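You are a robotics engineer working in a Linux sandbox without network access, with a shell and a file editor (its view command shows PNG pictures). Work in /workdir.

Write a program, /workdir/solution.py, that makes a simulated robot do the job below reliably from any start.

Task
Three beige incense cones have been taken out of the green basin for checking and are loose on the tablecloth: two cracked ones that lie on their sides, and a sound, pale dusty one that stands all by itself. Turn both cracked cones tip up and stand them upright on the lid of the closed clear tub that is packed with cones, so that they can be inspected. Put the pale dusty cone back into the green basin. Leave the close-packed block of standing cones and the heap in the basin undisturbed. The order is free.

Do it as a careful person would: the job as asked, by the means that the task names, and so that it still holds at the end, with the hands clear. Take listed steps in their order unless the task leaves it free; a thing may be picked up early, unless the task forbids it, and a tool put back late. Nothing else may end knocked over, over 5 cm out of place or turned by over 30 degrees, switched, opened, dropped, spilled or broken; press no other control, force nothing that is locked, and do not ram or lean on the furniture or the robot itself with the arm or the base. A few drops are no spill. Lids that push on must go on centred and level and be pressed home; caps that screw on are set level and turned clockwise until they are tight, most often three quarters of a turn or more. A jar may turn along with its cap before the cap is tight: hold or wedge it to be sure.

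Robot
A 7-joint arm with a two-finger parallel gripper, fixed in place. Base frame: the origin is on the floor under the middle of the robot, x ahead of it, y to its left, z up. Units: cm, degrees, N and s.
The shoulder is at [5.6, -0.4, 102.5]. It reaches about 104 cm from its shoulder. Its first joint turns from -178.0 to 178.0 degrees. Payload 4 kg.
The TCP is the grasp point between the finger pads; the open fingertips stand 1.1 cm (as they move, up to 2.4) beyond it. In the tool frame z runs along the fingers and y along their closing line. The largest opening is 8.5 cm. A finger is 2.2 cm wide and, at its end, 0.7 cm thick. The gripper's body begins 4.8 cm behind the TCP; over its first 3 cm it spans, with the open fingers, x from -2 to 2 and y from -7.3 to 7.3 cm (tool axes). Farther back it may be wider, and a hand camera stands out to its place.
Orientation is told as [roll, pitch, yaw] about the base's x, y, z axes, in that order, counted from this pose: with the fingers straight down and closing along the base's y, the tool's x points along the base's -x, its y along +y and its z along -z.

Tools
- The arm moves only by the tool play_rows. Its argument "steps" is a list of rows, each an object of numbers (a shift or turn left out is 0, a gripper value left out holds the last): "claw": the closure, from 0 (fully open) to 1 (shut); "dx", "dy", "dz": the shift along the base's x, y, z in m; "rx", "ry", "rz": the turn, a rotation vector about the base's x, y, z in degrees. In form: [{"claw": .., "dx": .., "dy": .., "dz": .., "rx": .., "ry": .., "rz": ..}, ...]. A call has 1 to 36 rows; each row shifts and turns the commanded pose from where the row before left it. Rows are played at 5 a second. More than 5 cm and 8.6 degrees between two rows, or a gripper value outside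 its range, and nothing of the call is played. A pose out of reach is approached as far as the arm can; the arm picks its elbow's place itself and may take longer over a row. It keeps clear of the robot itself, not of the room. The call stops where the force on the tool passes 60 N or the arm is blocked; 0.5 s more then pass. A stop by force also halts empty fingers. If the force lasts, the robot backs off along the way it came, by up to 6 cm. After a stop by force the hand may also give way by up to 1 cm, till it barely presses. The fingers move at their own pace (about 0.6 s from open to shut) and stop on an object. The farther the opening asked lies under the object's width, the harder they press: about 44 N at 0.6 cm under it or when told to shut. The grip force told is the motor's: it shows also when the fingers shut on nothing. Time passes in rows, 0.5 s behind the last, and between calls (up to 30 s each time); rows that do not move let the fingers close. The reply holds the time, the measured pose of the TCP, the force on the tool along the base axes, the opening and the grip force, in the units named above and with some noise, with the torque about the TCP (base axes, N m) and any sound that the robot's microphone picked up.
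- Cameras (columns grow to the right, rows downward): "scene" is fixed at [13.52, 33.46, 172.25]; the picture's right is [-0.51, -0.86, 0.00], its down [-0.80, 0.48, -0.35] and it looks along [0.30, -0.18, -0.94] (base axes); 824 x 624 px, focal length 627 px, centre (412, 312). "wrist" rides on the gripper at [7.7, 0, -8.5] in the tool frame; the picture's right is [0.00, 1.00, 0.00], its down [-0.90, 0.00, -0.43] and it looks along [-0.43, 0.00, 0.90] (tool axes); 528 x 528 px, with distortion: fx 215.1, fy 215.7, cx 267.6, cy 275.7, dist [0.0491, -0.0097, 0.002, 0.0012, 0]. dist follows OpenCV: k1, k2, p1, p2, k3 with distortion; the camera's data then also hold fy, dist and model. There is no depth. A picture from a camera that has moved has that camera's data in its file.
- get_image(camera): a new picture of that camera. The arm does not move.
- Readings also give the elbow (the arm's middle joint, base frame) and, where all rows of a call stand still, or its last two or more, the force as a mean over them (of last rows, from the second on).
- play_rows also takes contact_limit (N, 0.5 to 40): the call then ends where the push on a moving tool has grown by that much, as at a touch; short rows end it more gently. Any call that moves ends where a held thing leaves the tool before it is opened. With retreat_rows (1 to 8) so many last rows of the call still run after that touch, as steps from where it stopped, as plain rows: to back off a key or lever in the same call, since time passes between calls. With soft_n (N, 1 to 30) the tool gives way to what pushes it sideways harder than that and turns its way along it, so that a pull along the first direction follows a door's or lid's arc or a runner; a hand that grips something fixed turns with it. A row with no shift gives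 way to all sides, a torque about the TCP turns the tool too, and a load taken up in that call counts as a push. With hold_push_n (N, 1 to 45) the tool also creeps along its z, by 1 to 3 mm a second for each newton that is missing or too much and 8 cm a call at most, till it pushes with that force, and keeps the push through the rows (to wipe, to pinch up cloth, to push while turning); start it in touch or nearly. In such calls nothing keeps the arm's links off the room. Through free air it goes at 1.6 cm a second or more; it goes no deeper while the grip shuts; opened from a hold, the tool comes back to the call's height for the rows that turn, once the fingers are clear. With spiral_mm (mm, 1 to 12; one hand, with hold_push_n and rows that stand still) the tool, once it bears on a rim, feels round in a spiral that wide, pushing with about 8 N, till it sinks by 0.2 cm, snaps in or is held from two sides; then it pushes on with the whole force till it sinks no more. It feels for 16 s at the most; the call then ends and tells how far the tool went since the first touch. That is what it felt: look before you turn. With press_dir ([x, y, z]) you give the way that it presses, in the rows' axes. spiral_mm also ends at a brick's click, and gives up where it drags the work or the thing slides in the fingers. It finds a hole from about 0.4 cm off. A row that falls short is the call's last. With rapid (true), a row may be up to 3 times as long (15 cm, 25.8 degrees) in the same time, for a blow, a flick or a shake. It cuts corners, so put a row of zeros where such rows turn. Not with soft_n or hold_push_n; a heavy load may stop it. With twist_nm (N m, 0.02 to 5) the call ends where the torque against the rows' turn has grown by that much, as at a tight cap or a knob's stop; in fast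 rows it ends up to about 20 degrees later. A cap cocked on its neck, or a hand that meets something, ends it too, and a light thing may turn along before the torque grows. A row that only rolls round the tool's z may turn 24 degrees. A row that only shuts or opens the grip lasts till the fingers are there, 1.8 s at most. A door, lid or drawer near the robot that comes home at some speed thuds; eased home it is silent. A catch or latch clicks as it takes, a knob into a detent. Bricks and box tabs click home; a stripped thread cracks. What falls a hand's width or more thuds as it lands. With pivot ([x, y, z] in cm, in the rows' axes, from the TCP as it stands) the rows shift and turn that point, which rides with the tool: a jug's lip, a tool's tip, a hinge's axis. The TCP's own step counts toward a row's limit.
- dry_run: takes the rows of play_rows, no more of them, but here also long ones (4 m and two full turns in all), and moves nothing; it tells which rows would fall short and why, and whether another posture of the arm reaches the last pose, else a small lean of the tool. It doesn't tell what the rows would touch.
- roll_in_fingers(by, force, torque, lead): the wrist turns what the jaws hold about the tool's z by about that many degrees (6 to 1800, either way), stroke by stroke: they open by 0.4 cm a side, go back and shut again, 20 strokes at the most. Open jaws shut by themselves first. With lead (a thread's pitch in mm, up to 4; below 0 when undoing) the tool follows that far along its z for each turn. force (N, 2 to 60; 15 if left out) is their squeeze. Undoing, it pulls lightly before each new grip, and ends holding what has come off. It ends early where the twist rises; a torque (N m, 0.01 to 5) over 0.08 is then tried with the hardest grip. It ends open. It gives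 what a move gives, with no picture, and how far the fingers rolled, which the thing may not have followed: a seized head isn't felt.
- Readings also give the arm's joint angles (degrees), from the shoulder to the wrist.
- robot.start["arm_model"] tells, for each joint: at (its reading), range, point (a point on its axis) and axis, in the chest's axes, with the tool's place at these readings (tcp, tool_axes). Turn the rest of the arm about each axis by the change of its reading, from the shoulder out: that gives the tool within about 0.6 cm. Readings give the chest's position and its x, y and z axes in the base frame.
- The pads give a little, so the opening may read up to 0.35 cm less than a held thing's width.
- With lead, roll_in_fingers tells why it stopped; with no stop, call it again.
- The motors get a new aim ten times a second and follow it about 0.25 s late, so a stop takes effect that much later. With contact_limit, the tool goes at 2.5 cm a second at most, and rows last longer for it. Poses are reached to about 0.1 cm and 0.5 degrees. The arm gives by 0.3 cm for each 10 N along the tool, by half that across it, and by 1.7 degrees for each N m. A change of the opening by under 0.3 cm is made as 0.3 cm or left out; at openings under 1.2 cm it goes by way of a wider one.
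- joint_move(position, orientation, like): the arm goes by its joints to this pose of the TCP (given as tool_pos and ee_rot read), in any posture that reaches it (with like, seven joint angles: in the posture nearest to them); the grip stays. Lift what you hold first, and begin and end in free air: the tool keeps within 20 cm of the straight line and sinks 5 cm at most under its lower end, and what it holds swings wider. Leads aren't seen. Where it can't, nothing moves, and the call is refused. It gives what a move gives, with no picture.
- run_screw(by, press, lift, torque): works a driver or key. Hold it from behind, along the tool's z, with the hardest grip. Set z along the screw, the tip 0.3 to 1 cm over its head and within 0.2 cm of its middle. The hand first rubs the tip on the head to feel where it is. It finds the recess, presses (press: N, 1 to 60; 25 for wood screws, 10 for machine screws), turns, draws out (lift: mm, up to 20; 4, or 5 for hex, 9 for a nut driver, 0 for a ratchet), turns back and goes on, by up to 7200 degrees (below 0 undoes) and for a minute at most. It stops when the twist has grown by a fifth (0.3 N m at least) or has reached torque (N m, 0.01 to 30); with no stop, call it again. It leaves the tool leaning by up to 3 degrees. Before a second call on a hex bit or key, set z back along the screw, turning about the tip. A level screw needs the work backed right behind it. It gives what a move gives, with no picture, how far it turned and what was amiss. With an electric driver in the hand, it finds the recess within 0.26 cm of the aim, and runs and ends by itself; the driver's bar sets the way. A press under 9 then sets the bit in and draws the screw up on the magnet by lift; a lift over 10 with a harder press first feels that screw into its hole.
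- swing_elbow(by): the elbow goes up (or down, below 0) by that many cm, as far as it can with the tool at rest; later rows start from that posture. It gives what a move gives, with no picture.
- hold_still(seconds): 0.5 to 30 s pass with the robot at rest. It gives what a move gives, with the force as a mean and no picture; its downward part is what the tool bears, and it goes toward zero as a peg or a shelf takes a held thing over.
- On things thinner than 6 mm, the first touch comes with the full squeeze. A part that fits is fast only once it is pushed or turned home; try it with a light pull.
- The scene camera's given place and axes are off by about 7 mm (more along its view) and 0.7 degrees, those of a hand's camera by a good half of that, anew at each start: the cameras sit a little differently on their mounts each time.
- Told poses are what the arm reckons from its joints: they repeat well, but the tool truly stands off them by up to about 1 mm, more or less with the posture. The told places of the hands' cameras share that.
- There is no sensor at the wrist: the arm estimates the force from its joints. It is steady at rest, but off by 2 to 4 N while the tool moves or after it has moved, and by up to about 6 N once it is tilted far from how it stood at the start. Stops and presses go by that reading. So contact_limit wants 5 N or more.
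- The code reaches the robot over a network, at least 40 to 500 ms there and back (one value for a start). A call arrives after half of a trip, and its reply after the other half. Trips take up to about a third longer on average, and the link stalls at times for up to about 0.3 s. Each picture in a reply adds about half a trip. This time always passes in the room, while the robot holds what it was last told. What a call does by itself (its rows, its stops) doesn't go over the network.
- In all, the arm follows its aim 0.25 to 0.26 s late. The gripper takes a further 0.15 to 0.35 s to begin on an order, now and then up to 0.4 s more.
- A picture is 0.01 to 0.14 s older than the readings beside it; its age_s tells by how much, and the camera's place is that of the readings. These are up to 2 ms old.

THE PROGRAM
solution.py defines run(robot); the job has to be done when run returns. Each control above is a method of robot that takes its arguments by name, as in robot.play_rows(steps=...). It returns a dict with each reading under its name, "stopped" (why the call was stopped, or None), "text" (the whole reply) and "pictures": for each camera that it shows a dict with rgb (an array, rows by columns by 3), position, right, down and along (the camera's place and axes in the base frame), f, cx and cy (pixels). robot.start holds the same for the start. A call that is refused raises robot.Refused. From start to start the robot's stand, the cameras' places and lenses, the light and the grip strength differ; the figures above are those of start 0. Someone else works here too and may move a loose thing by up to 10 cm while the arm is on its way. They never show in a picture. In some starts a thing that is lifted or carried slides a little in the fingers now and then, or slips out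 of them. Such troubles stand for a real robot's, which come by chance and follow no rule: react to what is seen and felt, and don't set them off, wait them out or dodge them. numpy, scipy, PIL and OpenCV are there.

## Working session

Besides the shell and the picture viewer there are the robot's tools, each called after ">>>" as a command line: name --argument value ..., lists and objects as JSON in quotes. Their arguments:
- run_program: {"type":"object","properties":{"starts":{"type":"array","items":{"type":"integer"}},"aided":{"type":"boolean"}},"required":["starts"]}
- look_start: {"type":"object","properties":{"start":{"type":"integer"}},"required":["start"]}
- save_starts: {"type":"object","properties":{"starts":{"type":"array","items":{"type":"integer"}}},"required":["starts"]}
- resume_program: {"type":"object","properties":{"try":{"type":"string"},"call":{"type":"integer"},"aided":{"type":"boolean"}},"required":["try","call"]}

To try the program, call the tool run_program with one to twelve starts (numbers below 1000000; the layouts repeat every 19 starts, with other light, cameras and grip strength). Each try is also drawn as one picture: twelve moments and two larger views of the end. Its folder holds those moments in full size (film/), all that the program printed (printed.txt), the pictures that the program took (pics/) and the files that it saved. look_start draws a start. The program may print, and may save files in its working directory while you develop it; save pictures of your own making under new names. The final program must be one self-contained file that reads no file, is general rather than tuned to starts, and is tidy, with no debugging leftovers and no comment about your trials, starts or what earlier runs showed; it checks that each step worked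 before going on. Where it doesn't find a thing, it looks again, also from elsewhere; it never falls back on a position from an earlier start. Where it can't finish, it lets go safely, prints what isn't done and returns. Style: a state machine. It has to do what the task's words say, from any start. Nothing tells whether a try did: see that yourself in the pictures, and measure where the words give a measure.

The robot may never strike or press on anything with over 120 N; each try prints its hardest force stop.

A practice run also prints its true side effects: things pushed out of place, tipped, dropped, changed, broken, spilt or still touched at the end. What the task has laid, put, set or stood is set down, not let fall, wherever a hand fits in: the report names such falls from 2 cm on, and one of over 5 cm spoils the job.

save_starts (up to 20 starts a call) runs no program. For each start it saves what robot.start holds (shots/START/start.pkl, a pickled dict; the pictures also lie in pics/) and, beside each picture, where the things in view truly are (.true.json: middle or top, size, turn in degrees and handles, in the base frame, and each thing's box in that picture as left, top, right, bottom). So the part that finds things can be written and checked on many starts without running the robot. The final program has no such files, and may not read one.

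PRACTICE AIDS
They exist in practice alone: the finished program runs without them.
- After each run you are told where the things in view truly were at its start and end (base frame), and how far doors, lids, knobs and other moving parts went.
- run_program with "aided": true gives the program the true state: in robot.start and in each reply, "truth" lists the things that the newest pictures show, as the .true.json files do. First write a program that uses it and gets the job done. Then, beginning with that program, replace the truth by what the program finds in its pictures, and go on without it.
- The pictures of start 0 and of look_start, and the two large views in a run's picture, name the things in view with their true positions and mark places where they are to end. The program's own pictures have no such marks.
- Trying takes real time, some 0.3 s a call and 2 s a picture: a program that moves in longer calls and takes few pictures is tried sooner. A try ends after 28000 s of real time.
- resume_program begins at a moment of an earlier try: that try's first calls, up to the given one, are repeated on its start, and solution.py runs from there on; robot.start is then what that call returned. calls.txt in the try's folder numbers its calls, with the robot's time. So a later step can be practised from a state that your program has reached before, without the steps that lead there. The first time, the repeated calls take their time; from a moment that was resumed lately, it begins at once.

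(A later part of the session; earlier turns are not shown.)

View /workdir/v/s0.jpg

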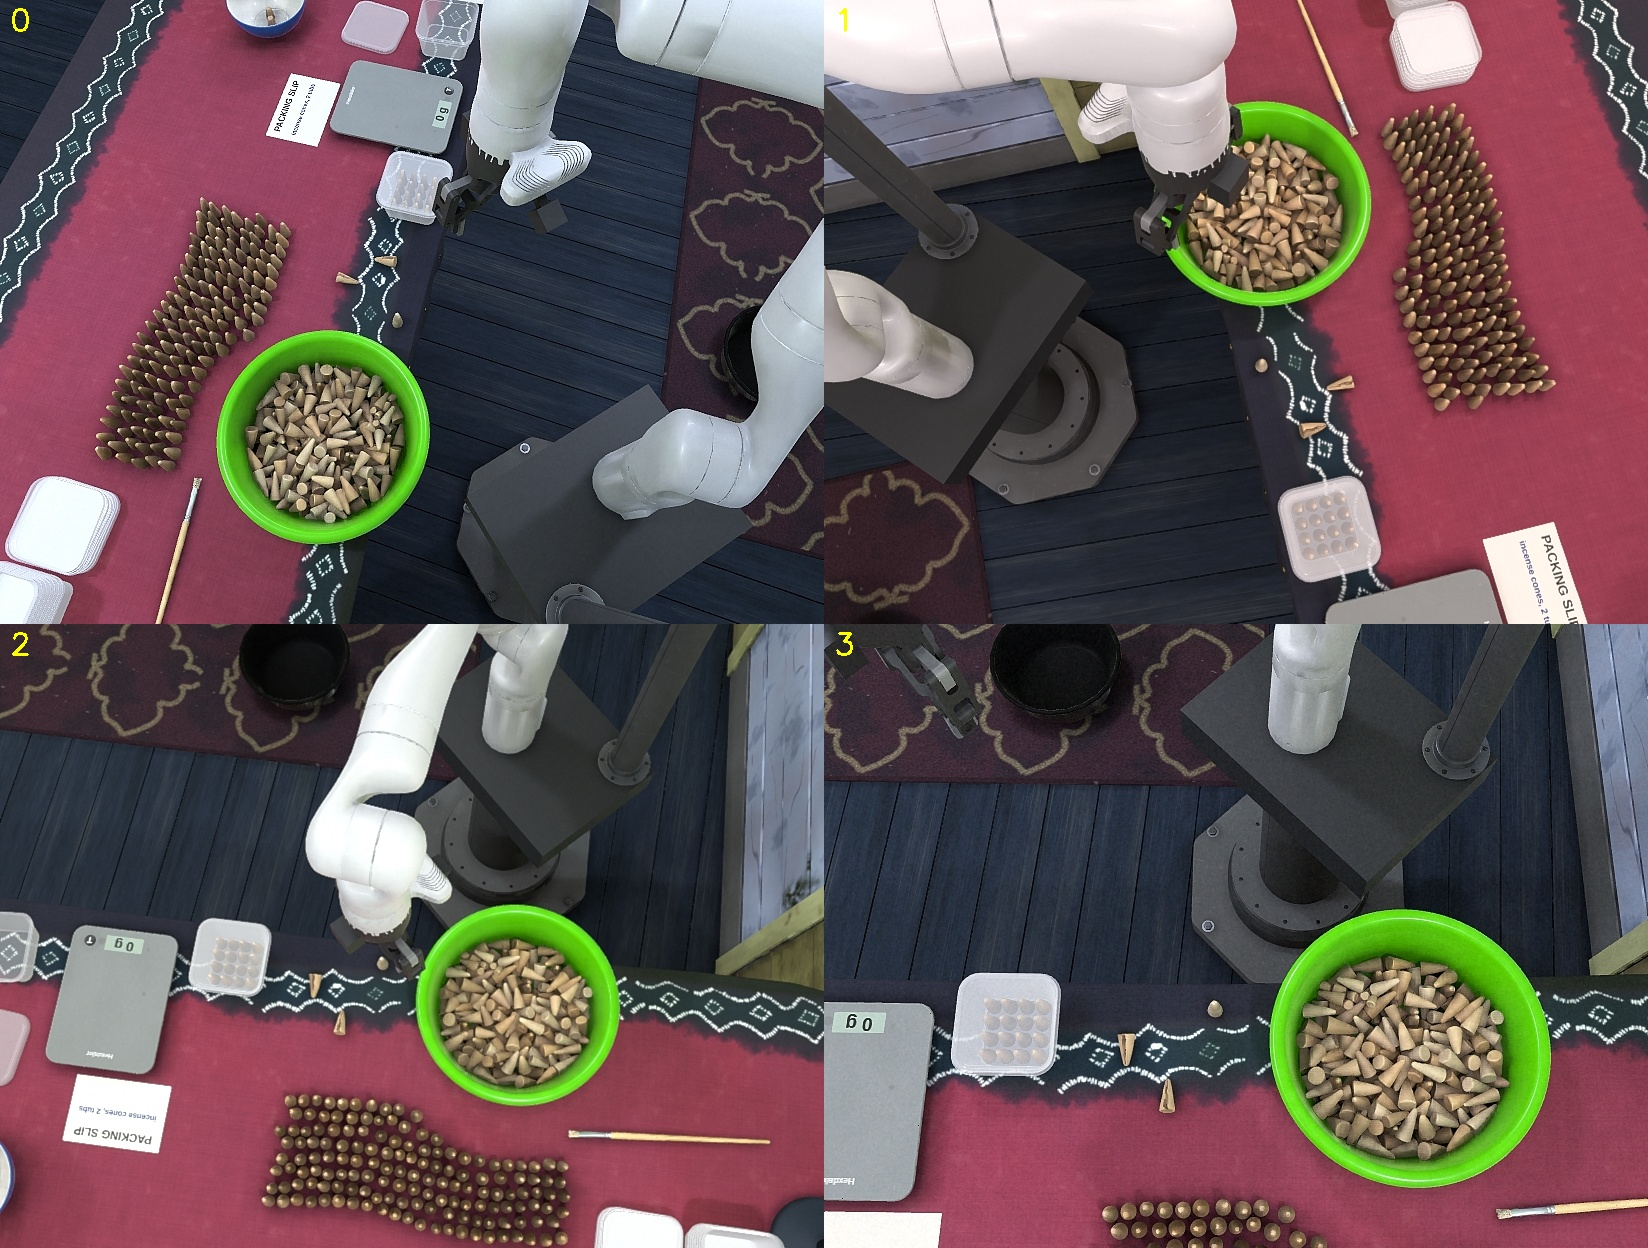

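View /workdir/v/s1.jpg

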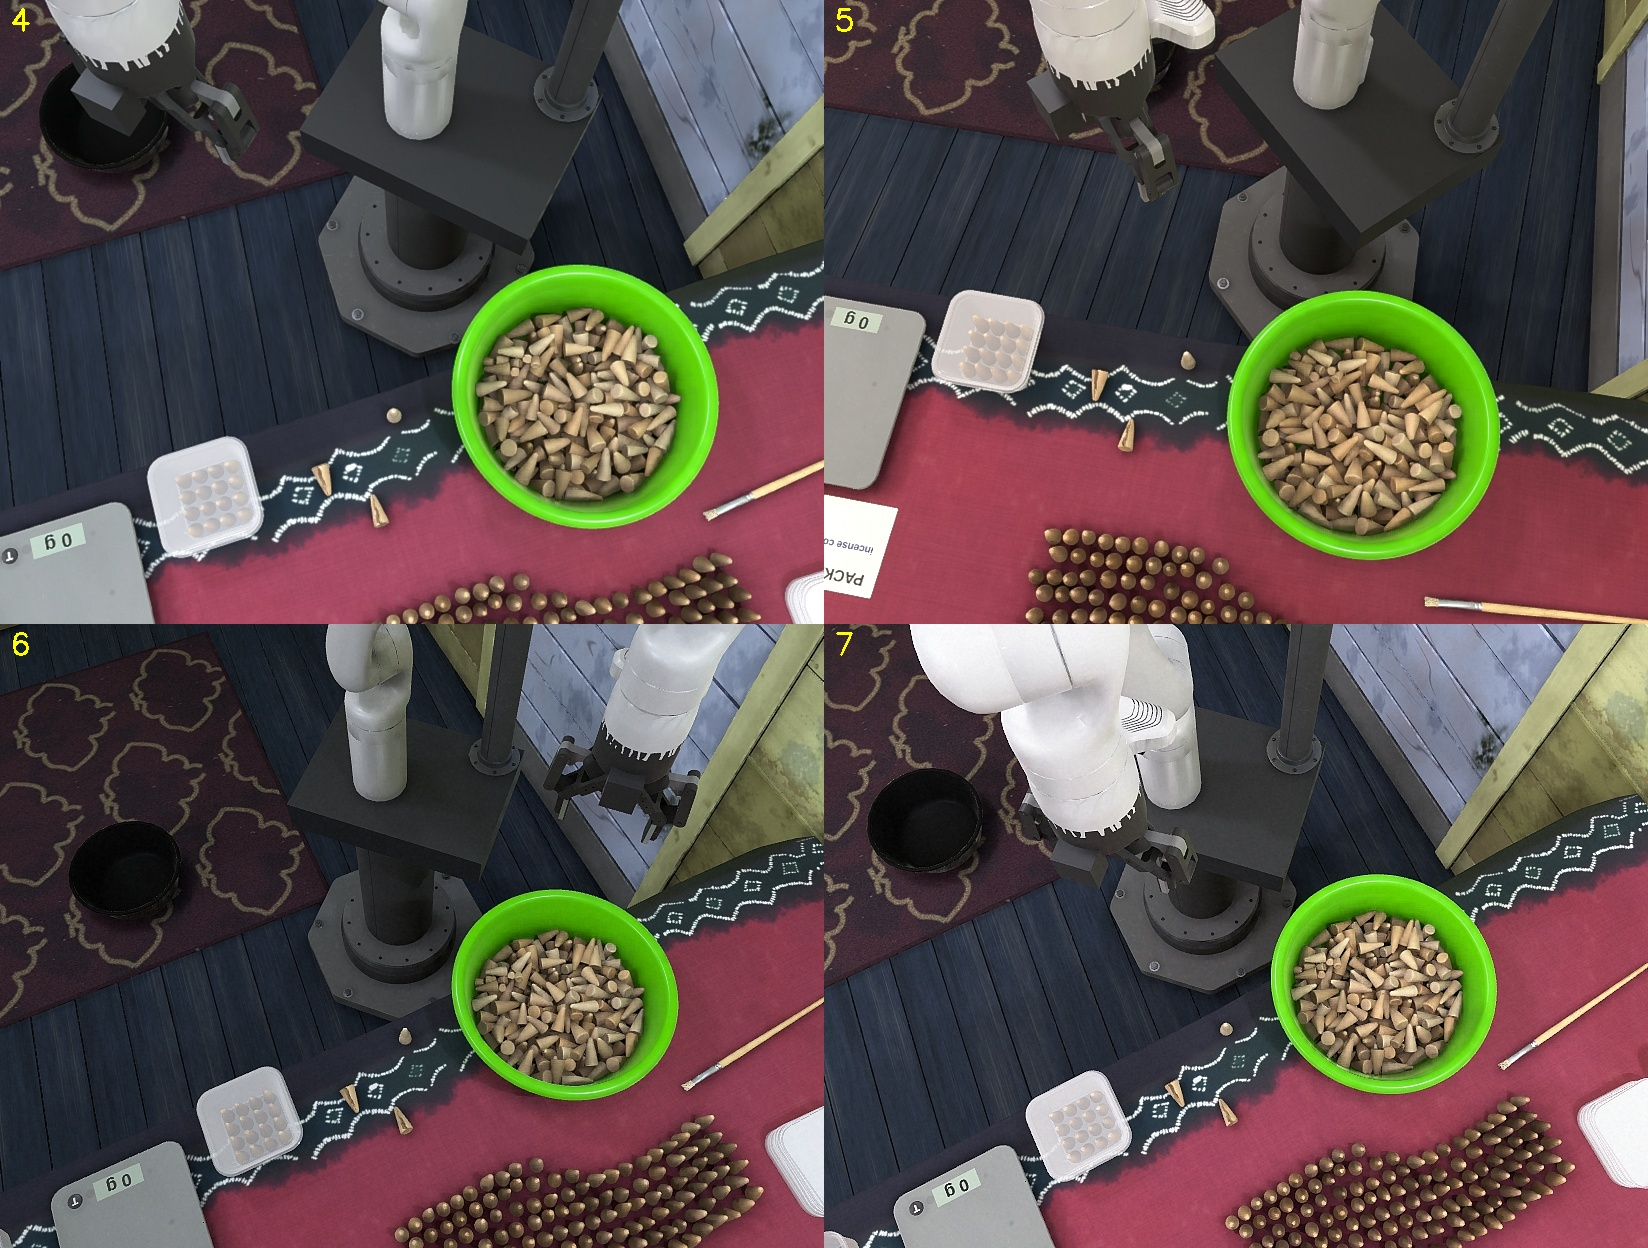

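View /workdir/v/w0.jpg

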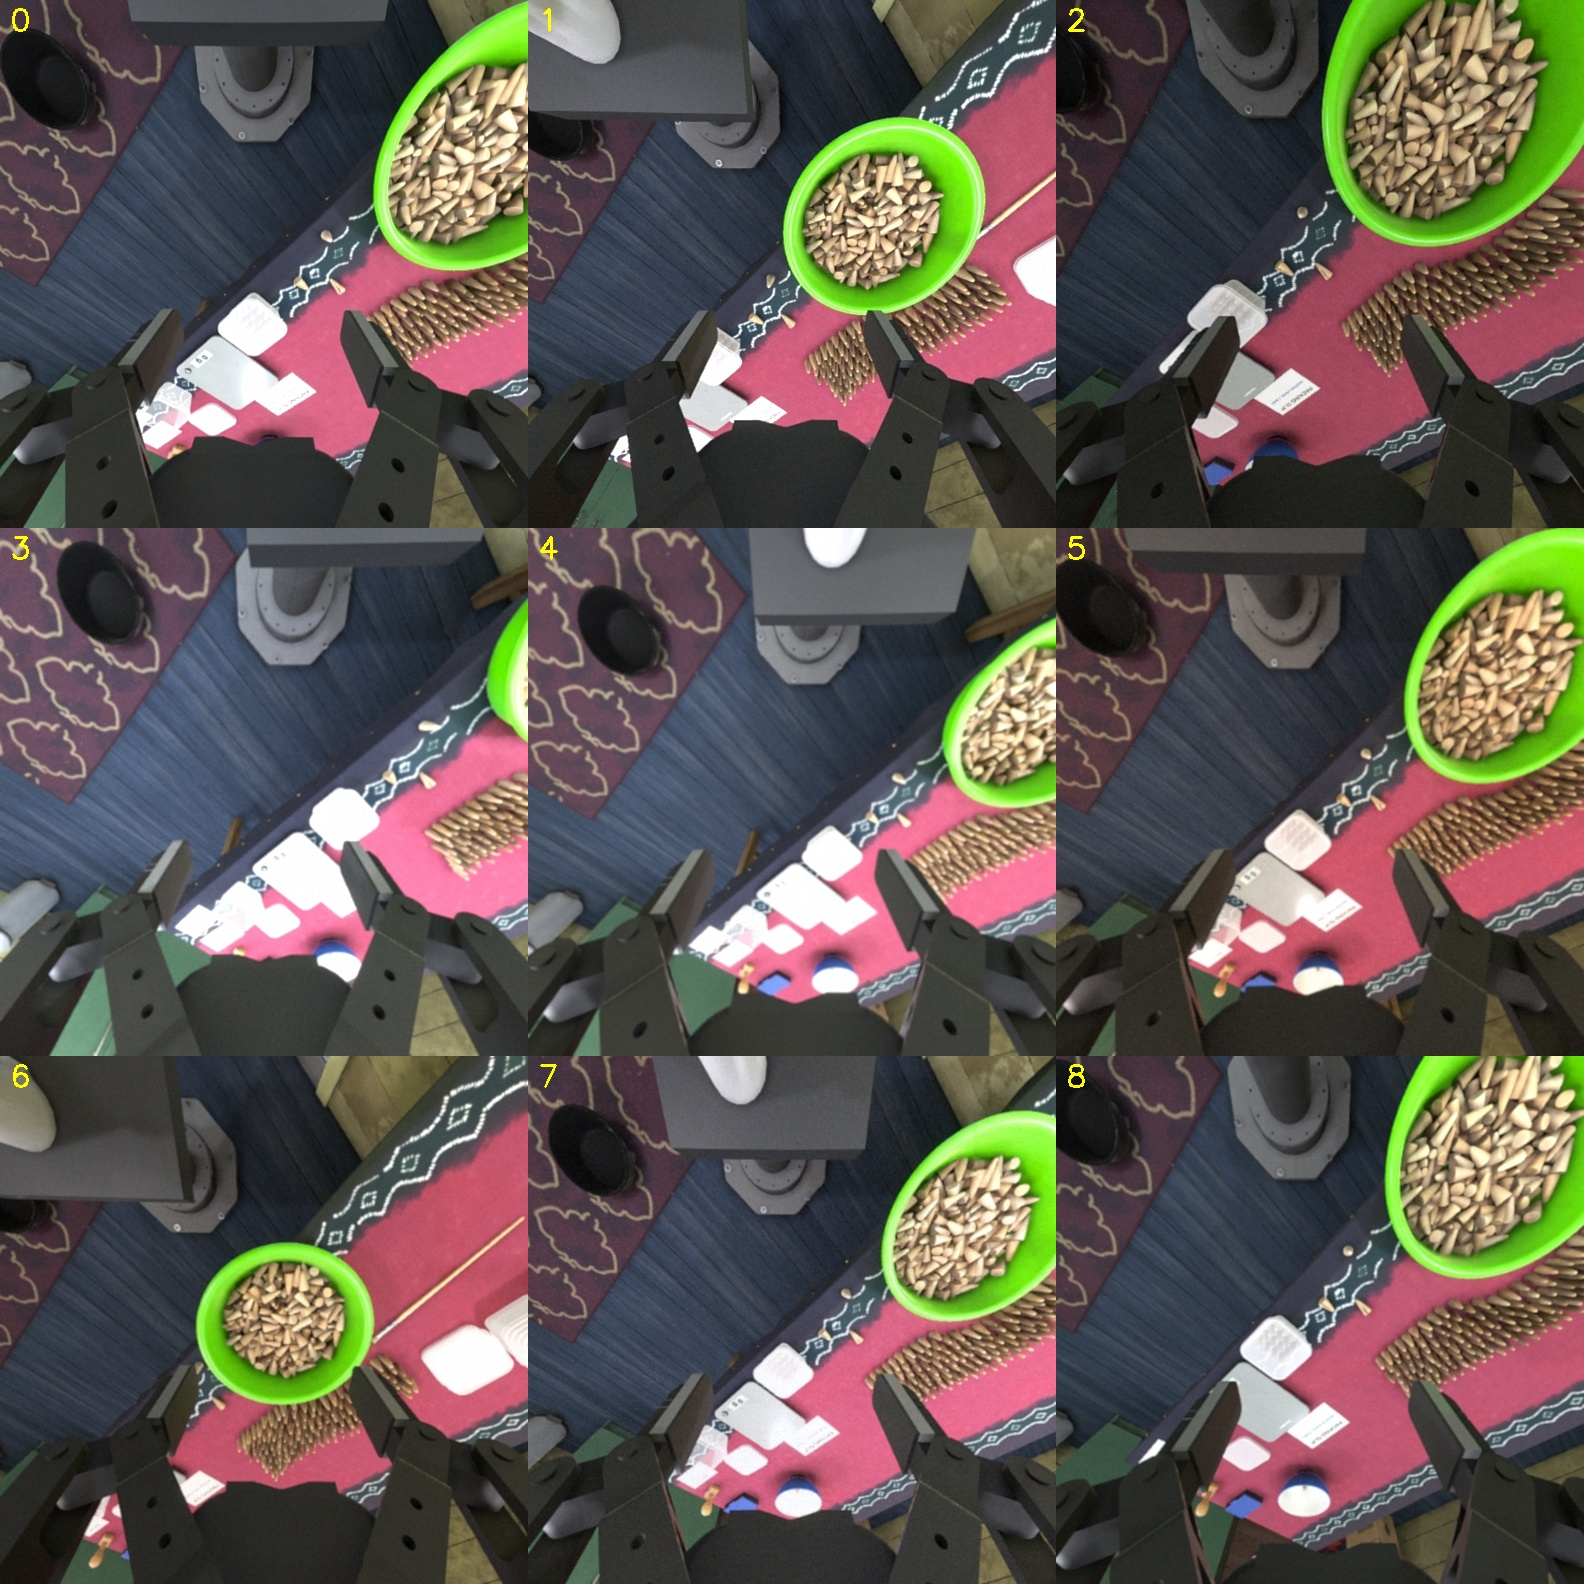

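```bash
cd /workdir; cat > util.py <<'E'
import pickle,json,cv2,numpy as np
from scipy.spatial.transform import Rotation as Rot
R0=np.diag([-1.,1,-1])
def toolR(e): return Rot.from_euler('xyz',e,degrees=True).as_matrix()@R0
E
python3 -c "
from util import *
np.set_printoptions(precision=2,suppress=True,linewidth=200)
ims=[]
for i in range(20):
    s=pickle.load(open(f'shots/{i}/start.pkl','rb'))
    R=toolR(s['ee_rot']);w=s['pictures']['wrist']
    print(i,R.T@(w['position']-np.array(s['tool_pos'])),R.T@w['right'],R.T@w['along'],w['f'],w['cx'],w['cy'],w['dist'],w['rgb'].shape, s['finger_gap'])
    im=s['pictures']['scene']['rgb'][...,::-1].copy(); cv2.putText(im,str(i),(10,30),0,1,(0,255,255),2); ims.append(cv2.resize(im,(550,416),interpolation=cv2.INTER_AREA))
cv2.imwrite('v/a.jpg',np.vstack([np.hstack(ims[8+3*j:8+3*j+3]) for j in range(4)]))
s=pickle.load(open(f'shots/3/start.pkl','rb'))
im=s['pictures']['scene']['rgb'][...,::-1]
cv2.imwrite('v/b.png',cv2.resize(im[330:520,110:450],None,fx=4,fy=4,interpolation=cv2.INTER_CUBIC))
"
```

```text
0 [ 7.66 -0.06 -8.46] [0. 1. 0.] [-0.43  0.    0.9 ] 215.1 267.6 275.7 [ 0.05 -0.01  0.    0.    0.  ] (528, 528, 3) 8.52
1 [ 7.68 -0.04 -8.43] [0. 1. 0.] [-0.43  0.    0.9 ] 215.1 267.6 275.7 [ 0.05 -0.01  0.    0.    0.  ] (528, 528, 3) 8.53
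2 [ 7.68 -0.01 -8.4 ] [ 0.  1. -0.] [-0.43  0.    0.9 ] 215.1 267.6 275.7 [ 0.05 -0.01  0.    0.    0.  ] (528, 528, 3) 8.53
3 [ 7.66 -0.07 -8.44] [-0.  1. -0.] [-0.43  0.    0.9 ] 215.1 267.6 275.7 [ 0.05 -0.01  0.    0.    0.  ] (528, 528, 3) 8.52
4 [ 7.67 -0.02 -8.44] [-0.  1.  0.] [-0.43 -0.    0.9 ] 215.1 267.6 275.7 [ 0.05 -0.01  0.    0.    0.  ] (528, 528, 3) 8.52
5 [ 7.65 -0.02 -8.4 ] [-0.  1. -0.] [-0.43  0.    0.9 ] 215.1 267.6 275.7 [ 0.05 -0.01  0.    0.    0.  ] (528, 528, 3) 8.53
6 [ 7.65 -0.06 -8.44] [ 0.  1. -0.] [-0.43  0.    0.9 ] 215.1 267.6 275.7 [ 0.05 -0.01  0.    0.    0.  ] (528, 528, 3) 8.52
7 [ 7.66 -0.04 -8.46] [0. 1. 0.] [-0.43 -0.    0.9 ] 215.1 267.6 275.7 [ 0.05 -0.01  0.    0.    0.  ] (528, 528, 3) 8.51
8 [ 7.69 -0.01 -8.39] [-0.  1. -0.] [-0.43  0.    0.9 ] 215.1 267.6 275.7 [ 0.05 -0.01  0.    0.    0.  ] (528, 528, 3) 8.51
9 [ 7.67 -0.01 -8.42] [-0.  1.  0.] [-0.43 -0.    0.9 ] 215.1 267.6 275.7 [ 0.05 -0.01  0.    0.    0.  ] (528, 528, 3) 8.52
10 [ 7.69 -0.06 -8.43] [0. 1. 0.] [-0.43 -0.    0.9 ] 215.1 267.6 275.7 [ 0.05 -0.01  0.    0.    0.  ] (528, 528, 3) 8.53
11 [ 7.67 -0.06 -8.43] [-0.  1.  0.] [-0.43 -0.    0.9 ] 215.1 267.6 275.7 [ 0.05 -0.01  0.    0.    0.  ] (528, 528, 3) 8.52
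12 [ 7.66 -0.08 -8.43] [0. 1. 0.] [-0.43 -0.    0.9 ] 215.1 267.6 275.7 [ 0.05 -0.01  0.    0.    0.  ] (528, 528, 3) 8.51
13 [ 7.66 -0.03 -8.44] [0. 1. 0.] [-0.43  0.    0.9 ] 215.1 267.6 275.7 [ 0.05 -0.01  0.    0.    0.  ] (528, 528, 3) 8.53
14 [ 7.71 -0.05 -8.44] [-0.  1. -0.] [-0.43  0.    0.9 ] 215.1 267.6 275.7 [ 0.05 -0.01  0.    0.    0.  ] (528, 528, 3) 8.52
15 [ 7.68 -0.03 -8.43] [-0.  1.  0.] [-0.43 -0.    0.9 ] 215.1 267.6 275.7 [ 0.05 -0.01  0.    0.    0.  ] (528, 528, 3) 8.53
16 [ 7.67 -0.03 -8.41] [-0.  1.  0.] [-0.43 -0.    0.9 ] 215.1 267.6 275.7 [ 0.05 -0.01  0.    0.    0.  ] (528, 528, 3) 8.53
17 [ 7.68 -0.04 -8.44] [ 0.  1. -0.] [-0.43  0.    0.9 ] 215.1 267.6 275.7 [ 0.05 -0.01  0.    0.    0.  ] (528, 528, 3) 8.52
18 [ 7.7  -0.02 -8.41] [0. 1. 0.] [-0.43  0.    0.9 ] 215.1 267.6 275.7 [ 0.05 -0.01  0.    0.    0.  ] (528, 528, 3) 8.5
19 [ 7.66 -0.04 -8.41] [-0.  1. -0.] [-0.43  0.    0.9 ] 215.1 267.6 275.7 [ 0.05 -0.01  0.    0.    0.  ] (528, 528, 3) 8.52
```

View /workdir/v/a.jpg

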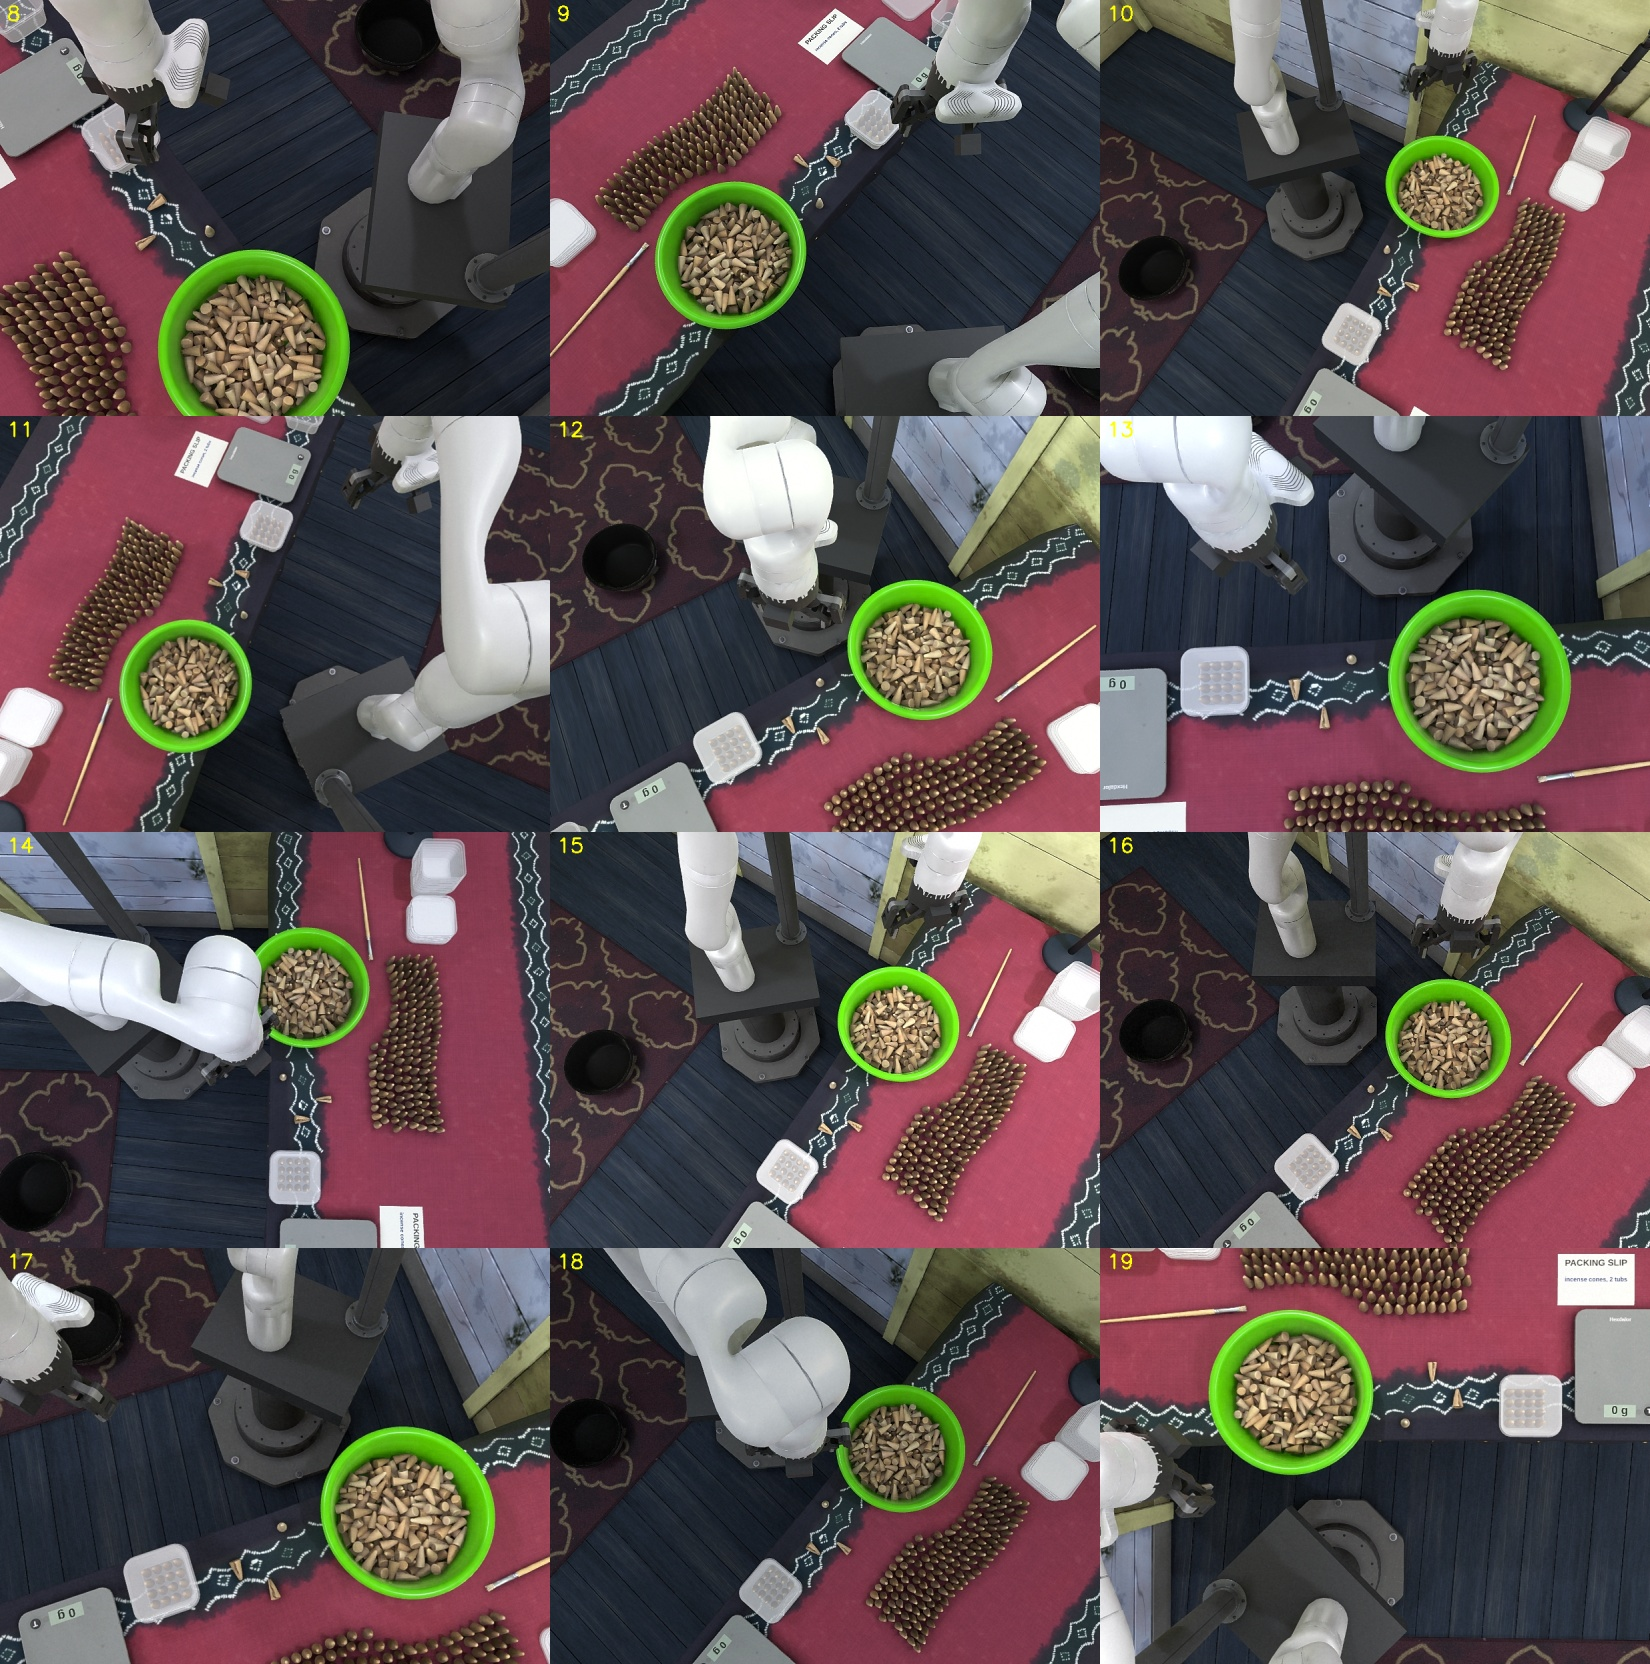

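View /workdir/v/b.png

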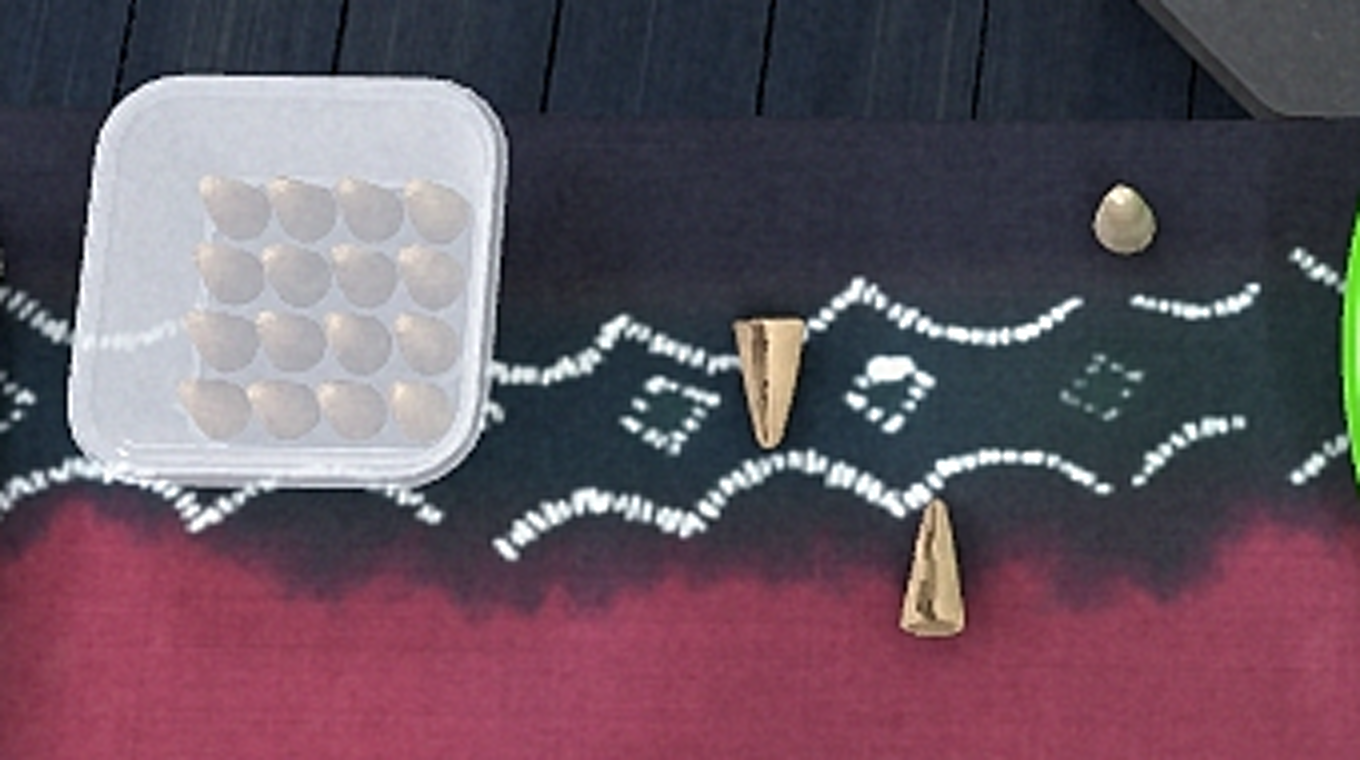

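```bash
cd /workdir; cat > kin.py <<'E'
from util import *
class Arm:
    def __init__(s,start):
        m=start['arm_model']; s.at=np.radians(m['at']); s.lim=np.radians(m['range'])
        C=np.array(start['chest axes']).T; o=np.array(start['chest position'])
        s.pt=np.array(m['point'])@C.T+o; s.ax=np.array(m['axis'])@C.T; s.ax/=np.linalg.norm(s.ax,axis=1)[:,None]
        s.tcp=C@np.array(m['tcp'])+o; s.R=C@np.array(m['tool_axes']).T
    def fk(s,q):
        R=np.eye(3);t=np.zeros(3);P=[];A=[]
        for p,a,d in zip(s.pt,s.ax,q-s.at):
            P.append(R@p+t);A.append(R@a)
            Q=cv2.Rodrigues(a*d)[0]; t=t+R@(p-Q@p); R=R@Q
        return R@s.tcp+t,R@s.R,np.array(P),np.array(A)
    def ik(s,p,R,q,it=60):
        q=q.copy()
        for _ in range(it):
            tp,tR,P,A=s.fk(q)
            e=np.r_[(p-tp)/30,cv2.Rodrigues(R@tR.T)[0].ravel()]
            if np.linalg.norm(e)<1e-3: return q
            J=np.vstack([np.cross(A,tp-P).T/30,A.T])
            dq=J.T@np.linalg.solve(J@J.T+1e-3*np.eye(6),e)
            dq*=min(1,0.4/np.abs(dq).max())
            q=np.clip(q+dq,s.lim[:,0]+.05,s.lim[:,1]-.05)
        return None
def pose(az,tilt):
    "camera side (tool x) toward azimuth az; body leans toward the camera side by tilt (neg: away)"
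    a=np.radians(az);t=np.radians(tilt);h=np.array([np.cos(a),np.sin(a),0]);u=np.array([0,0,1.])
    z=-(h*np.sin(t)+u*np.cos(t)); x=h*np.cos(t)-u*np.sin(t)
    return np.column_stack([x,np.cross(z,x),z])
E
python3 -c "
from kin import *
np.set_printoptions(precision=1,suppress=True,linewidth=200)
s=pickle.load(open(f'shots/2/start.pkl','rb'));a=Arm(s)
print(a.fk(np.zeros(7)))
for i in (1,3,7,9):
    t=pickle.load(open(f'shots/{i}/start.pkl','rb')); print(a.fk(np.radians(t['arm_model']['at']))[0],t['tool_pos'])
rng=np.random.default_rng(0)
def best(p,R):
    out=None
    for k in range(12):
        q0=np.radians([-20+rng.normal()*20,30,rng.normal()*30,80,rng.uniform(-90,90)*(k>2),rng.choice([70,70,-40]),rng.uniform(-170,170)])
        q=a.ik(np.array(p),R,q0)
        if q is not None:
            m=np.degrees(np.minimum(q-a.lim[:,0],a.lim[:,1]-q).min())
            if out is None or m>out[0]: out=(m,np.degrees(q))
    return out
for name,p,az in(('A',[59.4,16.8,78.5],45),('B',[59.5,23.9,78.5],225)):
  for tilt in (0,10,20,30,40,50):
    print(name,tilt,'cam tip side',best(p,pose(az,tilt)),'| cam base side',best(p,pose(az+180,-tilt)))
for az in range(-90,91,30):
  for tilt in (-60,-70,-80,-90): print('place',az,tilt,best([60.1,6.4,84],pose(az,tilt)),best([67.2,6.4,84],pose(az,tilt)))
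"
```

```text
(array([  6. ,   0.1, 206.9]), array([[-1.,  0.,  0.],
       [-0., -1.,  0.],
       [ 0.,  0.,  1.]]), array([[  6. ,   0. ,  89.6],
       [  6. ,  -0.5, 102.5],
       [  6. ,  -1.2, 123.5],
       [  6. ,  -0.5, 144.6],
       [  6. ,   0.1, 165.4],
       [  6. ,   0.1, 176. ],
       [  6. ,   0.1, 192.7]]), array([[ 0.,  0.,  1.],
       [-0.,  1.,  0.],
       [-0.,  0., -1.],
       [-0.,  1., -0.],
       [-0., -0., -1.],
       [-0.,  1., -0.],
       [-0., -0., -1.]]))
[ 32.8  29.1 109.1] [32.85, 29.13, 109.14]
[ 44.9  -9.8 112.7] [44.9, -9.79, 112.64]
[ 36.5   9.1 115.9] [36.49, 9.08, 115.91]
[ 43.    6.7 114.3] [42.96, 6.74, 114.28]
A 0 cam tip side (np.float64(64.06379058699525), array([20.2, 49.5,  5.1, 80.9, -5.1, 49.8, 31.5])) | cam base side (np.float64(49.71188945734221), array([  38.2,   54.2,   39.1,   81.9,  -37.4,   57.3, -125.3]))
A 10 cam tip side (np.float64(51.64124570935338), array([21.6, 55.3,  4.1, 68.4,  1.1, 65.4, 25.4])) | cam base side (np.float64(34.920933941326304), array([  -3.6,   68.9,  -58.6,   67. , -124.4,  -82.1,   -6.8]))
A 20 cam tip side (np.float64(35.009893508909926), array([21.2, 62.9, -1.1, 53.7,  8.8, 82. , 20.5])) | cam base side (np.float64(31.477521722744026), array([  37.4,   67.2,   42.7,   54.9,  -27.8,   85.5, -139.2]))
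A 30 cam tip side (np.float64(17.317528243190136), array([25.4, 72.6,  8.3, 35.6,  3.9, 99.7, 23.8])) | cam base side (np.float64(17.451348307225395), array([  27.2,   72.7,   15.3,   35.9,   -2. ,   99.5, -153.8]))
A 40 cam tip side None | cam base side None
A 50 cam tip side None | cam base side None
B 0 cam tip side (np.float64(48.91677193441407), array([  49.8,   62.2,   55.1,   75.5,  -51.5,   68.1, -125.9])) | cam base side (np.float64(62.81384091907534), array([ 30.3,  52.6,  12.2,  74.5, -12. ,  54.2,  29.3]))
B 10 cam tip side (np.float64(57.21167701609589), array([  46.7,   54.2,   44.8,   87.8,  -53.9,   51.3, -117.8])) | cam base side (np.float64(59.57055440217175), array([ -2. ,  56.8, -44.7,  85.4,  47.2,  46.8, -11.6]))
B 20 cam tip side (np.float64(47.084201493049974), array([  27.1,   44.8,   11.9,   97.9,  -42.3,   25.2, -118.2])) | cam base side (np.float64(48.85575657476675), array([-12. ,  60.3, -56.6,  96.1,  69.7,  39.8, -28.2]))
B 30 cam tip side (np.float64(38.657557448900825), array([   0.6,   47.2,  -24.6,  106.3, -134.4,   -3.9,  -13.5])) | cam base side (np.float64(39.059819469991034), array([-10.4,  53.6, -43.1, 105.9, -94.8, -17. , 133.5]))
B 40 cam tip side (np.float64(31.66523228453179), array([-22.8,  65.9, -59.6, 113.3, 125.9,  28.6, 106.4])) | cam base side (np.float64(31.441083843670576), array([-16.2,  57.5, -46.1, 113.6, 142.1,  18.5, -96.9]))
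B 50 cam tip side (np.float64(25.9611674027402), array([-31.8,  83.7, -72.3, 119. , -37. , -41.8, -71.5])) | cam base side (np.float64(25.919288181728753), array([-29.7,  77.4, -65.6, 119.1, -30.8, -36.6,  97.2]))
place -90 -60 (np.float64(37.098528945722876), array([  54.1,   77.5,   58.6,   62.6,   -1.3,   79.9, -108. ])) (np.float64(25.613688227320033), array([  43.4,   83.3,   60.9,   39.2,   -3.9,   91.4, -105.2]))
place -90 -70 (np.float64(31.065605691689985), array([  56.3,   87.1,   68.7,   57.4,   -5.3,   85.9, -105.8])) (np.float64(18.316190721635), array([  41.4,   88.3,   56.4,   30.7,    7.1,   98.7, -109.4]))
place -90 -80 (np.float64(22.19295686325421), array([  48.5,   84.2,   40.4,   51.1,   25.8,   94.8, -123.4])) (np.float64(9.338888963111355), array([  38.7,   95.3,   59.2,   19.5,   11.9,  107.7, -109.3]))
place -90 -90 (np.float64(12.198658461681903), array([  44.2,   88.7,   29.6,   44.7,   40.7,  104.8, -128.1])) None
place -60 -60 (np.float64(50.1239965118415), array([  38.6,   54.9,    4.2,   94.9, -113.3,  -64.6,   34.1])) (np.float64(59.26864156284112), array([  54.8,   66.7,   44.3,   82.2,   28.4,   45.9, -113.6]))
place -60 -70 (np.float64(49.63366998416899), array([  46.1,   61.4,   12.2,   93.3, -113.7,  -67.4,   29.8])) (np.float64(50.91676321380881), array([  42.7,   65.7,   15.9,   80.1, -116.3,  -66.1,   40.4]))
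place -60 -80 (np.float64(40.39906573774709), array([  64.8,   75.5,   41.8,   91.2, -134.6,  -55.1,   39.1])) (np.float64(42.015294223322876), array([  56.3,   77.4,   40.2,   78. , -133. ,  -59. ,   45.2]))
place -60 -90 (np.float64(43.2440119888866), array([  65.1,   82.5,   41.4,   87.3, -131.8,  -62.7,   34.1])) (np.float64(41.538684265431016), array([  49.4,   80. ,   25.7,   73.7, -115.4,  -75.5,   33.9]))
place -30 -60 (np.float64(23.751724208517366), array([  9.1,  54.9, -33.3, 121.2, -65.1, -79.9,  21.1])) (np.float64(35.46991557908826), array([  8.1,  55.5, -28.8, 109.5, -64.3, -71.2,  30.2]))
place -30 -70 (np.float64(22.748832157074844), array([ 26. ,  57.3, -13.1, 122.3, -64.7, -79.3,   6.1])) (np.float64(33.151397907216555), array([ 42. ,  58. ,  17.1, 111.8, -66.4, -52.2,   4.5]))
place -30 -80 (np.float64(22.70505196700919), array([ 84.4,  95.1,  68.6, 122.3, -40.2, -11.9, -63.5])) (np.float64(34.58755363121668), array([ 39. ,  64.7,  10.1, 110.4, -65.3, -69.5,   0.9]))
place -30 -90 (np.float64(27.776846576464926), array([ 48.1,  73.3,  12. , 117.2, -72.7, -81.8, -12.9])) (np.float64(37.385651305018726), array([ 58.1,  79.1,  35.8, 107.6, -75.5, -56.5, -11.7]))
place 0 -60 (np.float64(8.122620195888793), array([-17.9,  59.4, -43.1, 136.9, -23.3, -77.5,  35. ])) (np.float64(20.46430470938964), array([ -8.8,  52.3, -26.5, 124.5, -20. , -58.9,  25.1]))
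place 0 -70 (np.float64(5.967660377909939), array([-18.6,  72.7, -43.7, 139. , -11.2, -98.6,  38.4])) (np.float64(18.3233351509886), array([-24.4,  73.6, -50.4, 126.7, -11.1, -84.4,  48. ]))
place 0 -80 (np.float64(6.428074336983737), array([   9.6,   70.3,   -6.1,  138.6,  -13.2, -109.3,   -0.7])) (np.float64(19.072184398514487), array([-31.1,  92.9, -59.1, 125.9,   8.6, -95.2,  65.9]))
place 0 -90 (np.float64(3.1961565288398806), array([  30.5,   81. ,   16.4,  134.6,  -29.4, -113.8,  -31. ])) (np.float64(19.738436337740563), array([ 62.5, 106.3,  64.6, 125.1, -32.2, -69.2, -79.1]))
place 30 -60 (np.float64(15.033763067044413), array([-52.9,  70.7, -60.2, 130. ,  -1.3, -36.4,  70.8])) (np.float64(28.08671446139489), array([-53.5,  85.2, -76.3, 116.9, -30.9, -34.2, 109.9]))
place 30 -70 (np.float64(13.8111933613724), array([-64.3, 112. , -87.1, 131.2, -23.7, -47.5, 129.8])) (np.float64(26.208113387184156), array([-55.9,  89.9, -70.6, 118.8,  -1.1, -32.7,  89.5]))
place 30 -80 (np.float64(15.25445044438741), array([-63.7,  98.7, -62.7, 129.7,  26.4, -40.7,  79.2])) (np.float64(27.103476914897417), array([-58.5,  98.2, -67.8, 117.9,  23.4, -33.1,  77.3]))
place 30 -90 (np.float64(18.969669098855714), array([ -49.7,   87.1,  -36.5,  126. , -122.1,   68. , -137.1])) (np.float64(29.90672254226469), array([-34. ,  77.3, -24.3, 115.1,  53.3, -76.5,  22.5]))
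place 60 -60 (np.float64(38.559327871075894), array([-59.2,  74.4, -63.2, 106.4,  -2.6,  16.3,  93. ])) (np.float64(52.15495659951834), array([-46.4,  67.5, -48. ,  92.8, -37.1,  28. , 118.7]))
place 60 -70 (np.float64(39.34674817290087), array([-64.2,  86.6, -68.5, 105.7,   0.6,  17.6,  98.7])) (np.float64(52.21604953513334), array([-38.9,  65.5, -28. ,  92.8, 109. , -47.9, -31.7]))
place 60 -80 (np.float64(41.19012084146726), array([-51.5,  73.6, -36.4, 103.8, 109. , -47.7, -15.9])) (np.float64(52.888880600193204), array([-34.9,  69.5, -18.3,  91.1,  98.4, -64.1, -22.2]))
place 60 -90 (np.float64(16.651474390661306), array([-60.8,  90.2, -51.3,  99.9, -54. ,  41.5, 158.3])) (np.float64(33.619672535403616), array([-27.9,  74.6,  -6. ,  87.8,  88.2, -83.4, -17.4]))
place 90 -60 (np.float64(53.767200257419944), array([-41.6,  69.9, -43.1,  76. , -18.7,  63.2, 117.5])) (np.float64(45.768367923146066), array([-37.2,  79.1, -53.7,  56.5,  -5.6,  71.2, 105.6]))
place 90 -70 (np.float64(34.466455540528976), array([-28.2,  67.8, -10.6,  73.3, 127.5, -82.5, -39.5])) (np.float64(40.495613433539496), array([-37.3,  83.7, -51. ,  52.6, -15.2,  76.5, 112.5]))
place 90 -80 (np.float64(40.2933453340323), array([-41.9,  80.7, -38.8,  68.7, -33. ,  76.7, 130.2])) (np.float64(31.02408591509189), array([-33.6,  85.6, -36.6,  48. , -35.6,  86. , 122.8]))
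place 90 -90 (np.float64(36.08383174365345), array([-44.3,  89.9, -46.4,  64. , -30.1,  80.8, 128.9])) (np.float64(25.557298940708197), array([-34.1,  93.3, -42.3,  42.1, -36.2,  91.4, 122.6]))
```

```bash
cd /workdir; mkdir -p dev; cat > dev/base.py <<'E'
import pickle,cv2,numpy as np
from scipy.spatial.transform import Rotation as Rot
np.set_printoptions(precision=2,suppress=True,linewidth=200)
R0=np.diag([-1.,1,-1])
def toolR(e): return Rot.from_euler('xyz',e,degrees=True).as_matrix()@R0
def euler(R): return Rot.from_matrix(R@R0).as_euler('xyz',degrees=True)
def pose(az,tilt):
    a=np.radians(az);t=np.radians(tilt);h=np.array([np.cos(a),np.sin(a),0]);u=np.array([0,0,1.])
    z=-(h*np.sin(t)+u*np.cos(t)); x=h*np.cos(t)-u*np.sin(t)
    return np.column_stack([x,np.cross(z,x),z])
class H:
    def __init__(s,robot): s.r=robot; s.last=robot.start; s.log=[]; s.claw=0
    def take(s,rep,tag=''):
        s.last=rep
        print(tag,rep['clock'],rep['tool_pos'],rep['ee_rot'],'F',rep['force'],'gap',rep['finger_gap'],rep['gripper_force'],rep.get('joint angles'),rep['stopped'],list(rep.get('pictures',{})))
        return rep
    @property
    def p(s): return np.array(s.last['tool_pos'])
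    @property
    def R(s): return toolR(s.last['ee_rot'])
    def move(s,p,R=None,step=4,turn=8,claw=None,tag='move',**kw):
        if R is None: R=s.R
        d=np.array(p)-s.p; w=Rot.from_matrix(R@s.R.T).as_rotvec(degrees=True)
        n=int(max(1,np.ceil(np.linalg.norm(d)/step),np.ceil(np.linalg.norm(w)/turn)))
        row=dict(zip(['dx','dy','dz','rx','ry','rz'],map(float,np.r_[d/100/n,w/n])))
        if claw is not None: row['claw']=claw
        r=s.take(s.r.play_rows(steps=[row]*n,**kw),tag); print('    err',s.p-p,Rot.from_matrix(s.R@R.T).as_rotvec(degrees=True)); return r
    def grip(s,c): return s.take(s.r.play_rows(steps=[{'claw':c}]),'grip')
    def jm(s,p,R,like=None):
        kw={} if like is None else dict(like=list(map(float,like)))
        return s.take(s.r.joint_move(position=list(map(float,p)),orientation=list(map(float,euler(R))),**kw),'jm')
    def snap(s,cam='wrist',tag=''):
        rep=s.r.get_image(camera=cam); s.log.append((tag,cam,rep))
        for t in rep.get('truth',[]):
            if t['name'] in('cracked cone','dusty cone'): print('     ',tag,t['name'],t['centre'],t['yaw'],t['tilt'],t['foot_top_z'])
        return rep
    def save(s): pickle.dump(s.log,open('log.pkl','wb'))
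E
cat > dev/e1.py <<'E'
def run(robot):
    h=H(robot)
    try: go(h,robot)
    finally: h.save()
def go(h,robot):
    T=robot.start['truth']; print(type(T), T if isinstance(T,dict) else len(T))
    A=np.array([55.9,13.3,76.6]); 
    r=h.jm([50,12,100],pose(135,0),like=[-15,30,0,90,0,60,100]); print(r['text'])
    r=h.snap(tag='s0'); print(r['text'], r.keys())
    r=h.move([56,12,95],pose(135,0)); print(r['text'])
    h.snap(tag='s1')
    h.move([50,12,95],pose(90,0)); h.snap(tag='s2')
    h.move([48,10,92],pose(45,0)); h.snap(tag='s3')
    h.move([52,8,92],pose(0,0)); h.snap(tag='s4')
    h.snap('scene','sc')
    for c in (0.3,0.5,0.6,0.7,1,0.55):
        h.grip(c); h.snap(tag=f'g{c}')
    d=np.array([1,1,0])/2**.5
    R=pose(45,22); P=A-d*0.3
    h.move(P+[0,0,8],R); h.snap(tag='c1')
    h.move(P+[0,0,4.5],R); h.snap(tag='c2')
    r=h.move(P+[0,0,0.8],R,contact_limit=6); print(r['text']); h.snap(tag='c3'); h.snap('scene','c3')
    h.move(h.p+[0,0,0.3],R)
    h.snap(tag='c4')
    r=h.grip(1); print(r['text']); h.snap(tag='c5')
    h.move(h.p+[0,0,3],R); h.snap(tag='c6')
    h.move(h.p+[0,0,9],R); h.snap(tag='c7')
    R2=pose(60,-79)
    h.move([61,3,88],R2); h.snap(tag='c8'); h.snap('scene','c8')
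    h.move([61.5,2,84.5],R2); h.snap(tag='c9')
    r=h.move([61.5,2,82.3],R2,contact_limit=5); print(r['text']); h.snap(tag='c10'); h.snap('scene','c10')
    h.grip(0.55); h.snap(tag='c11')
    h.move(h.p-R2[:,2]*5+[0,0,2],R2); h.snap(tag='c12')
E
cat dev/base.py dev/e1.py > solution.py
```

```text
(no output)
```

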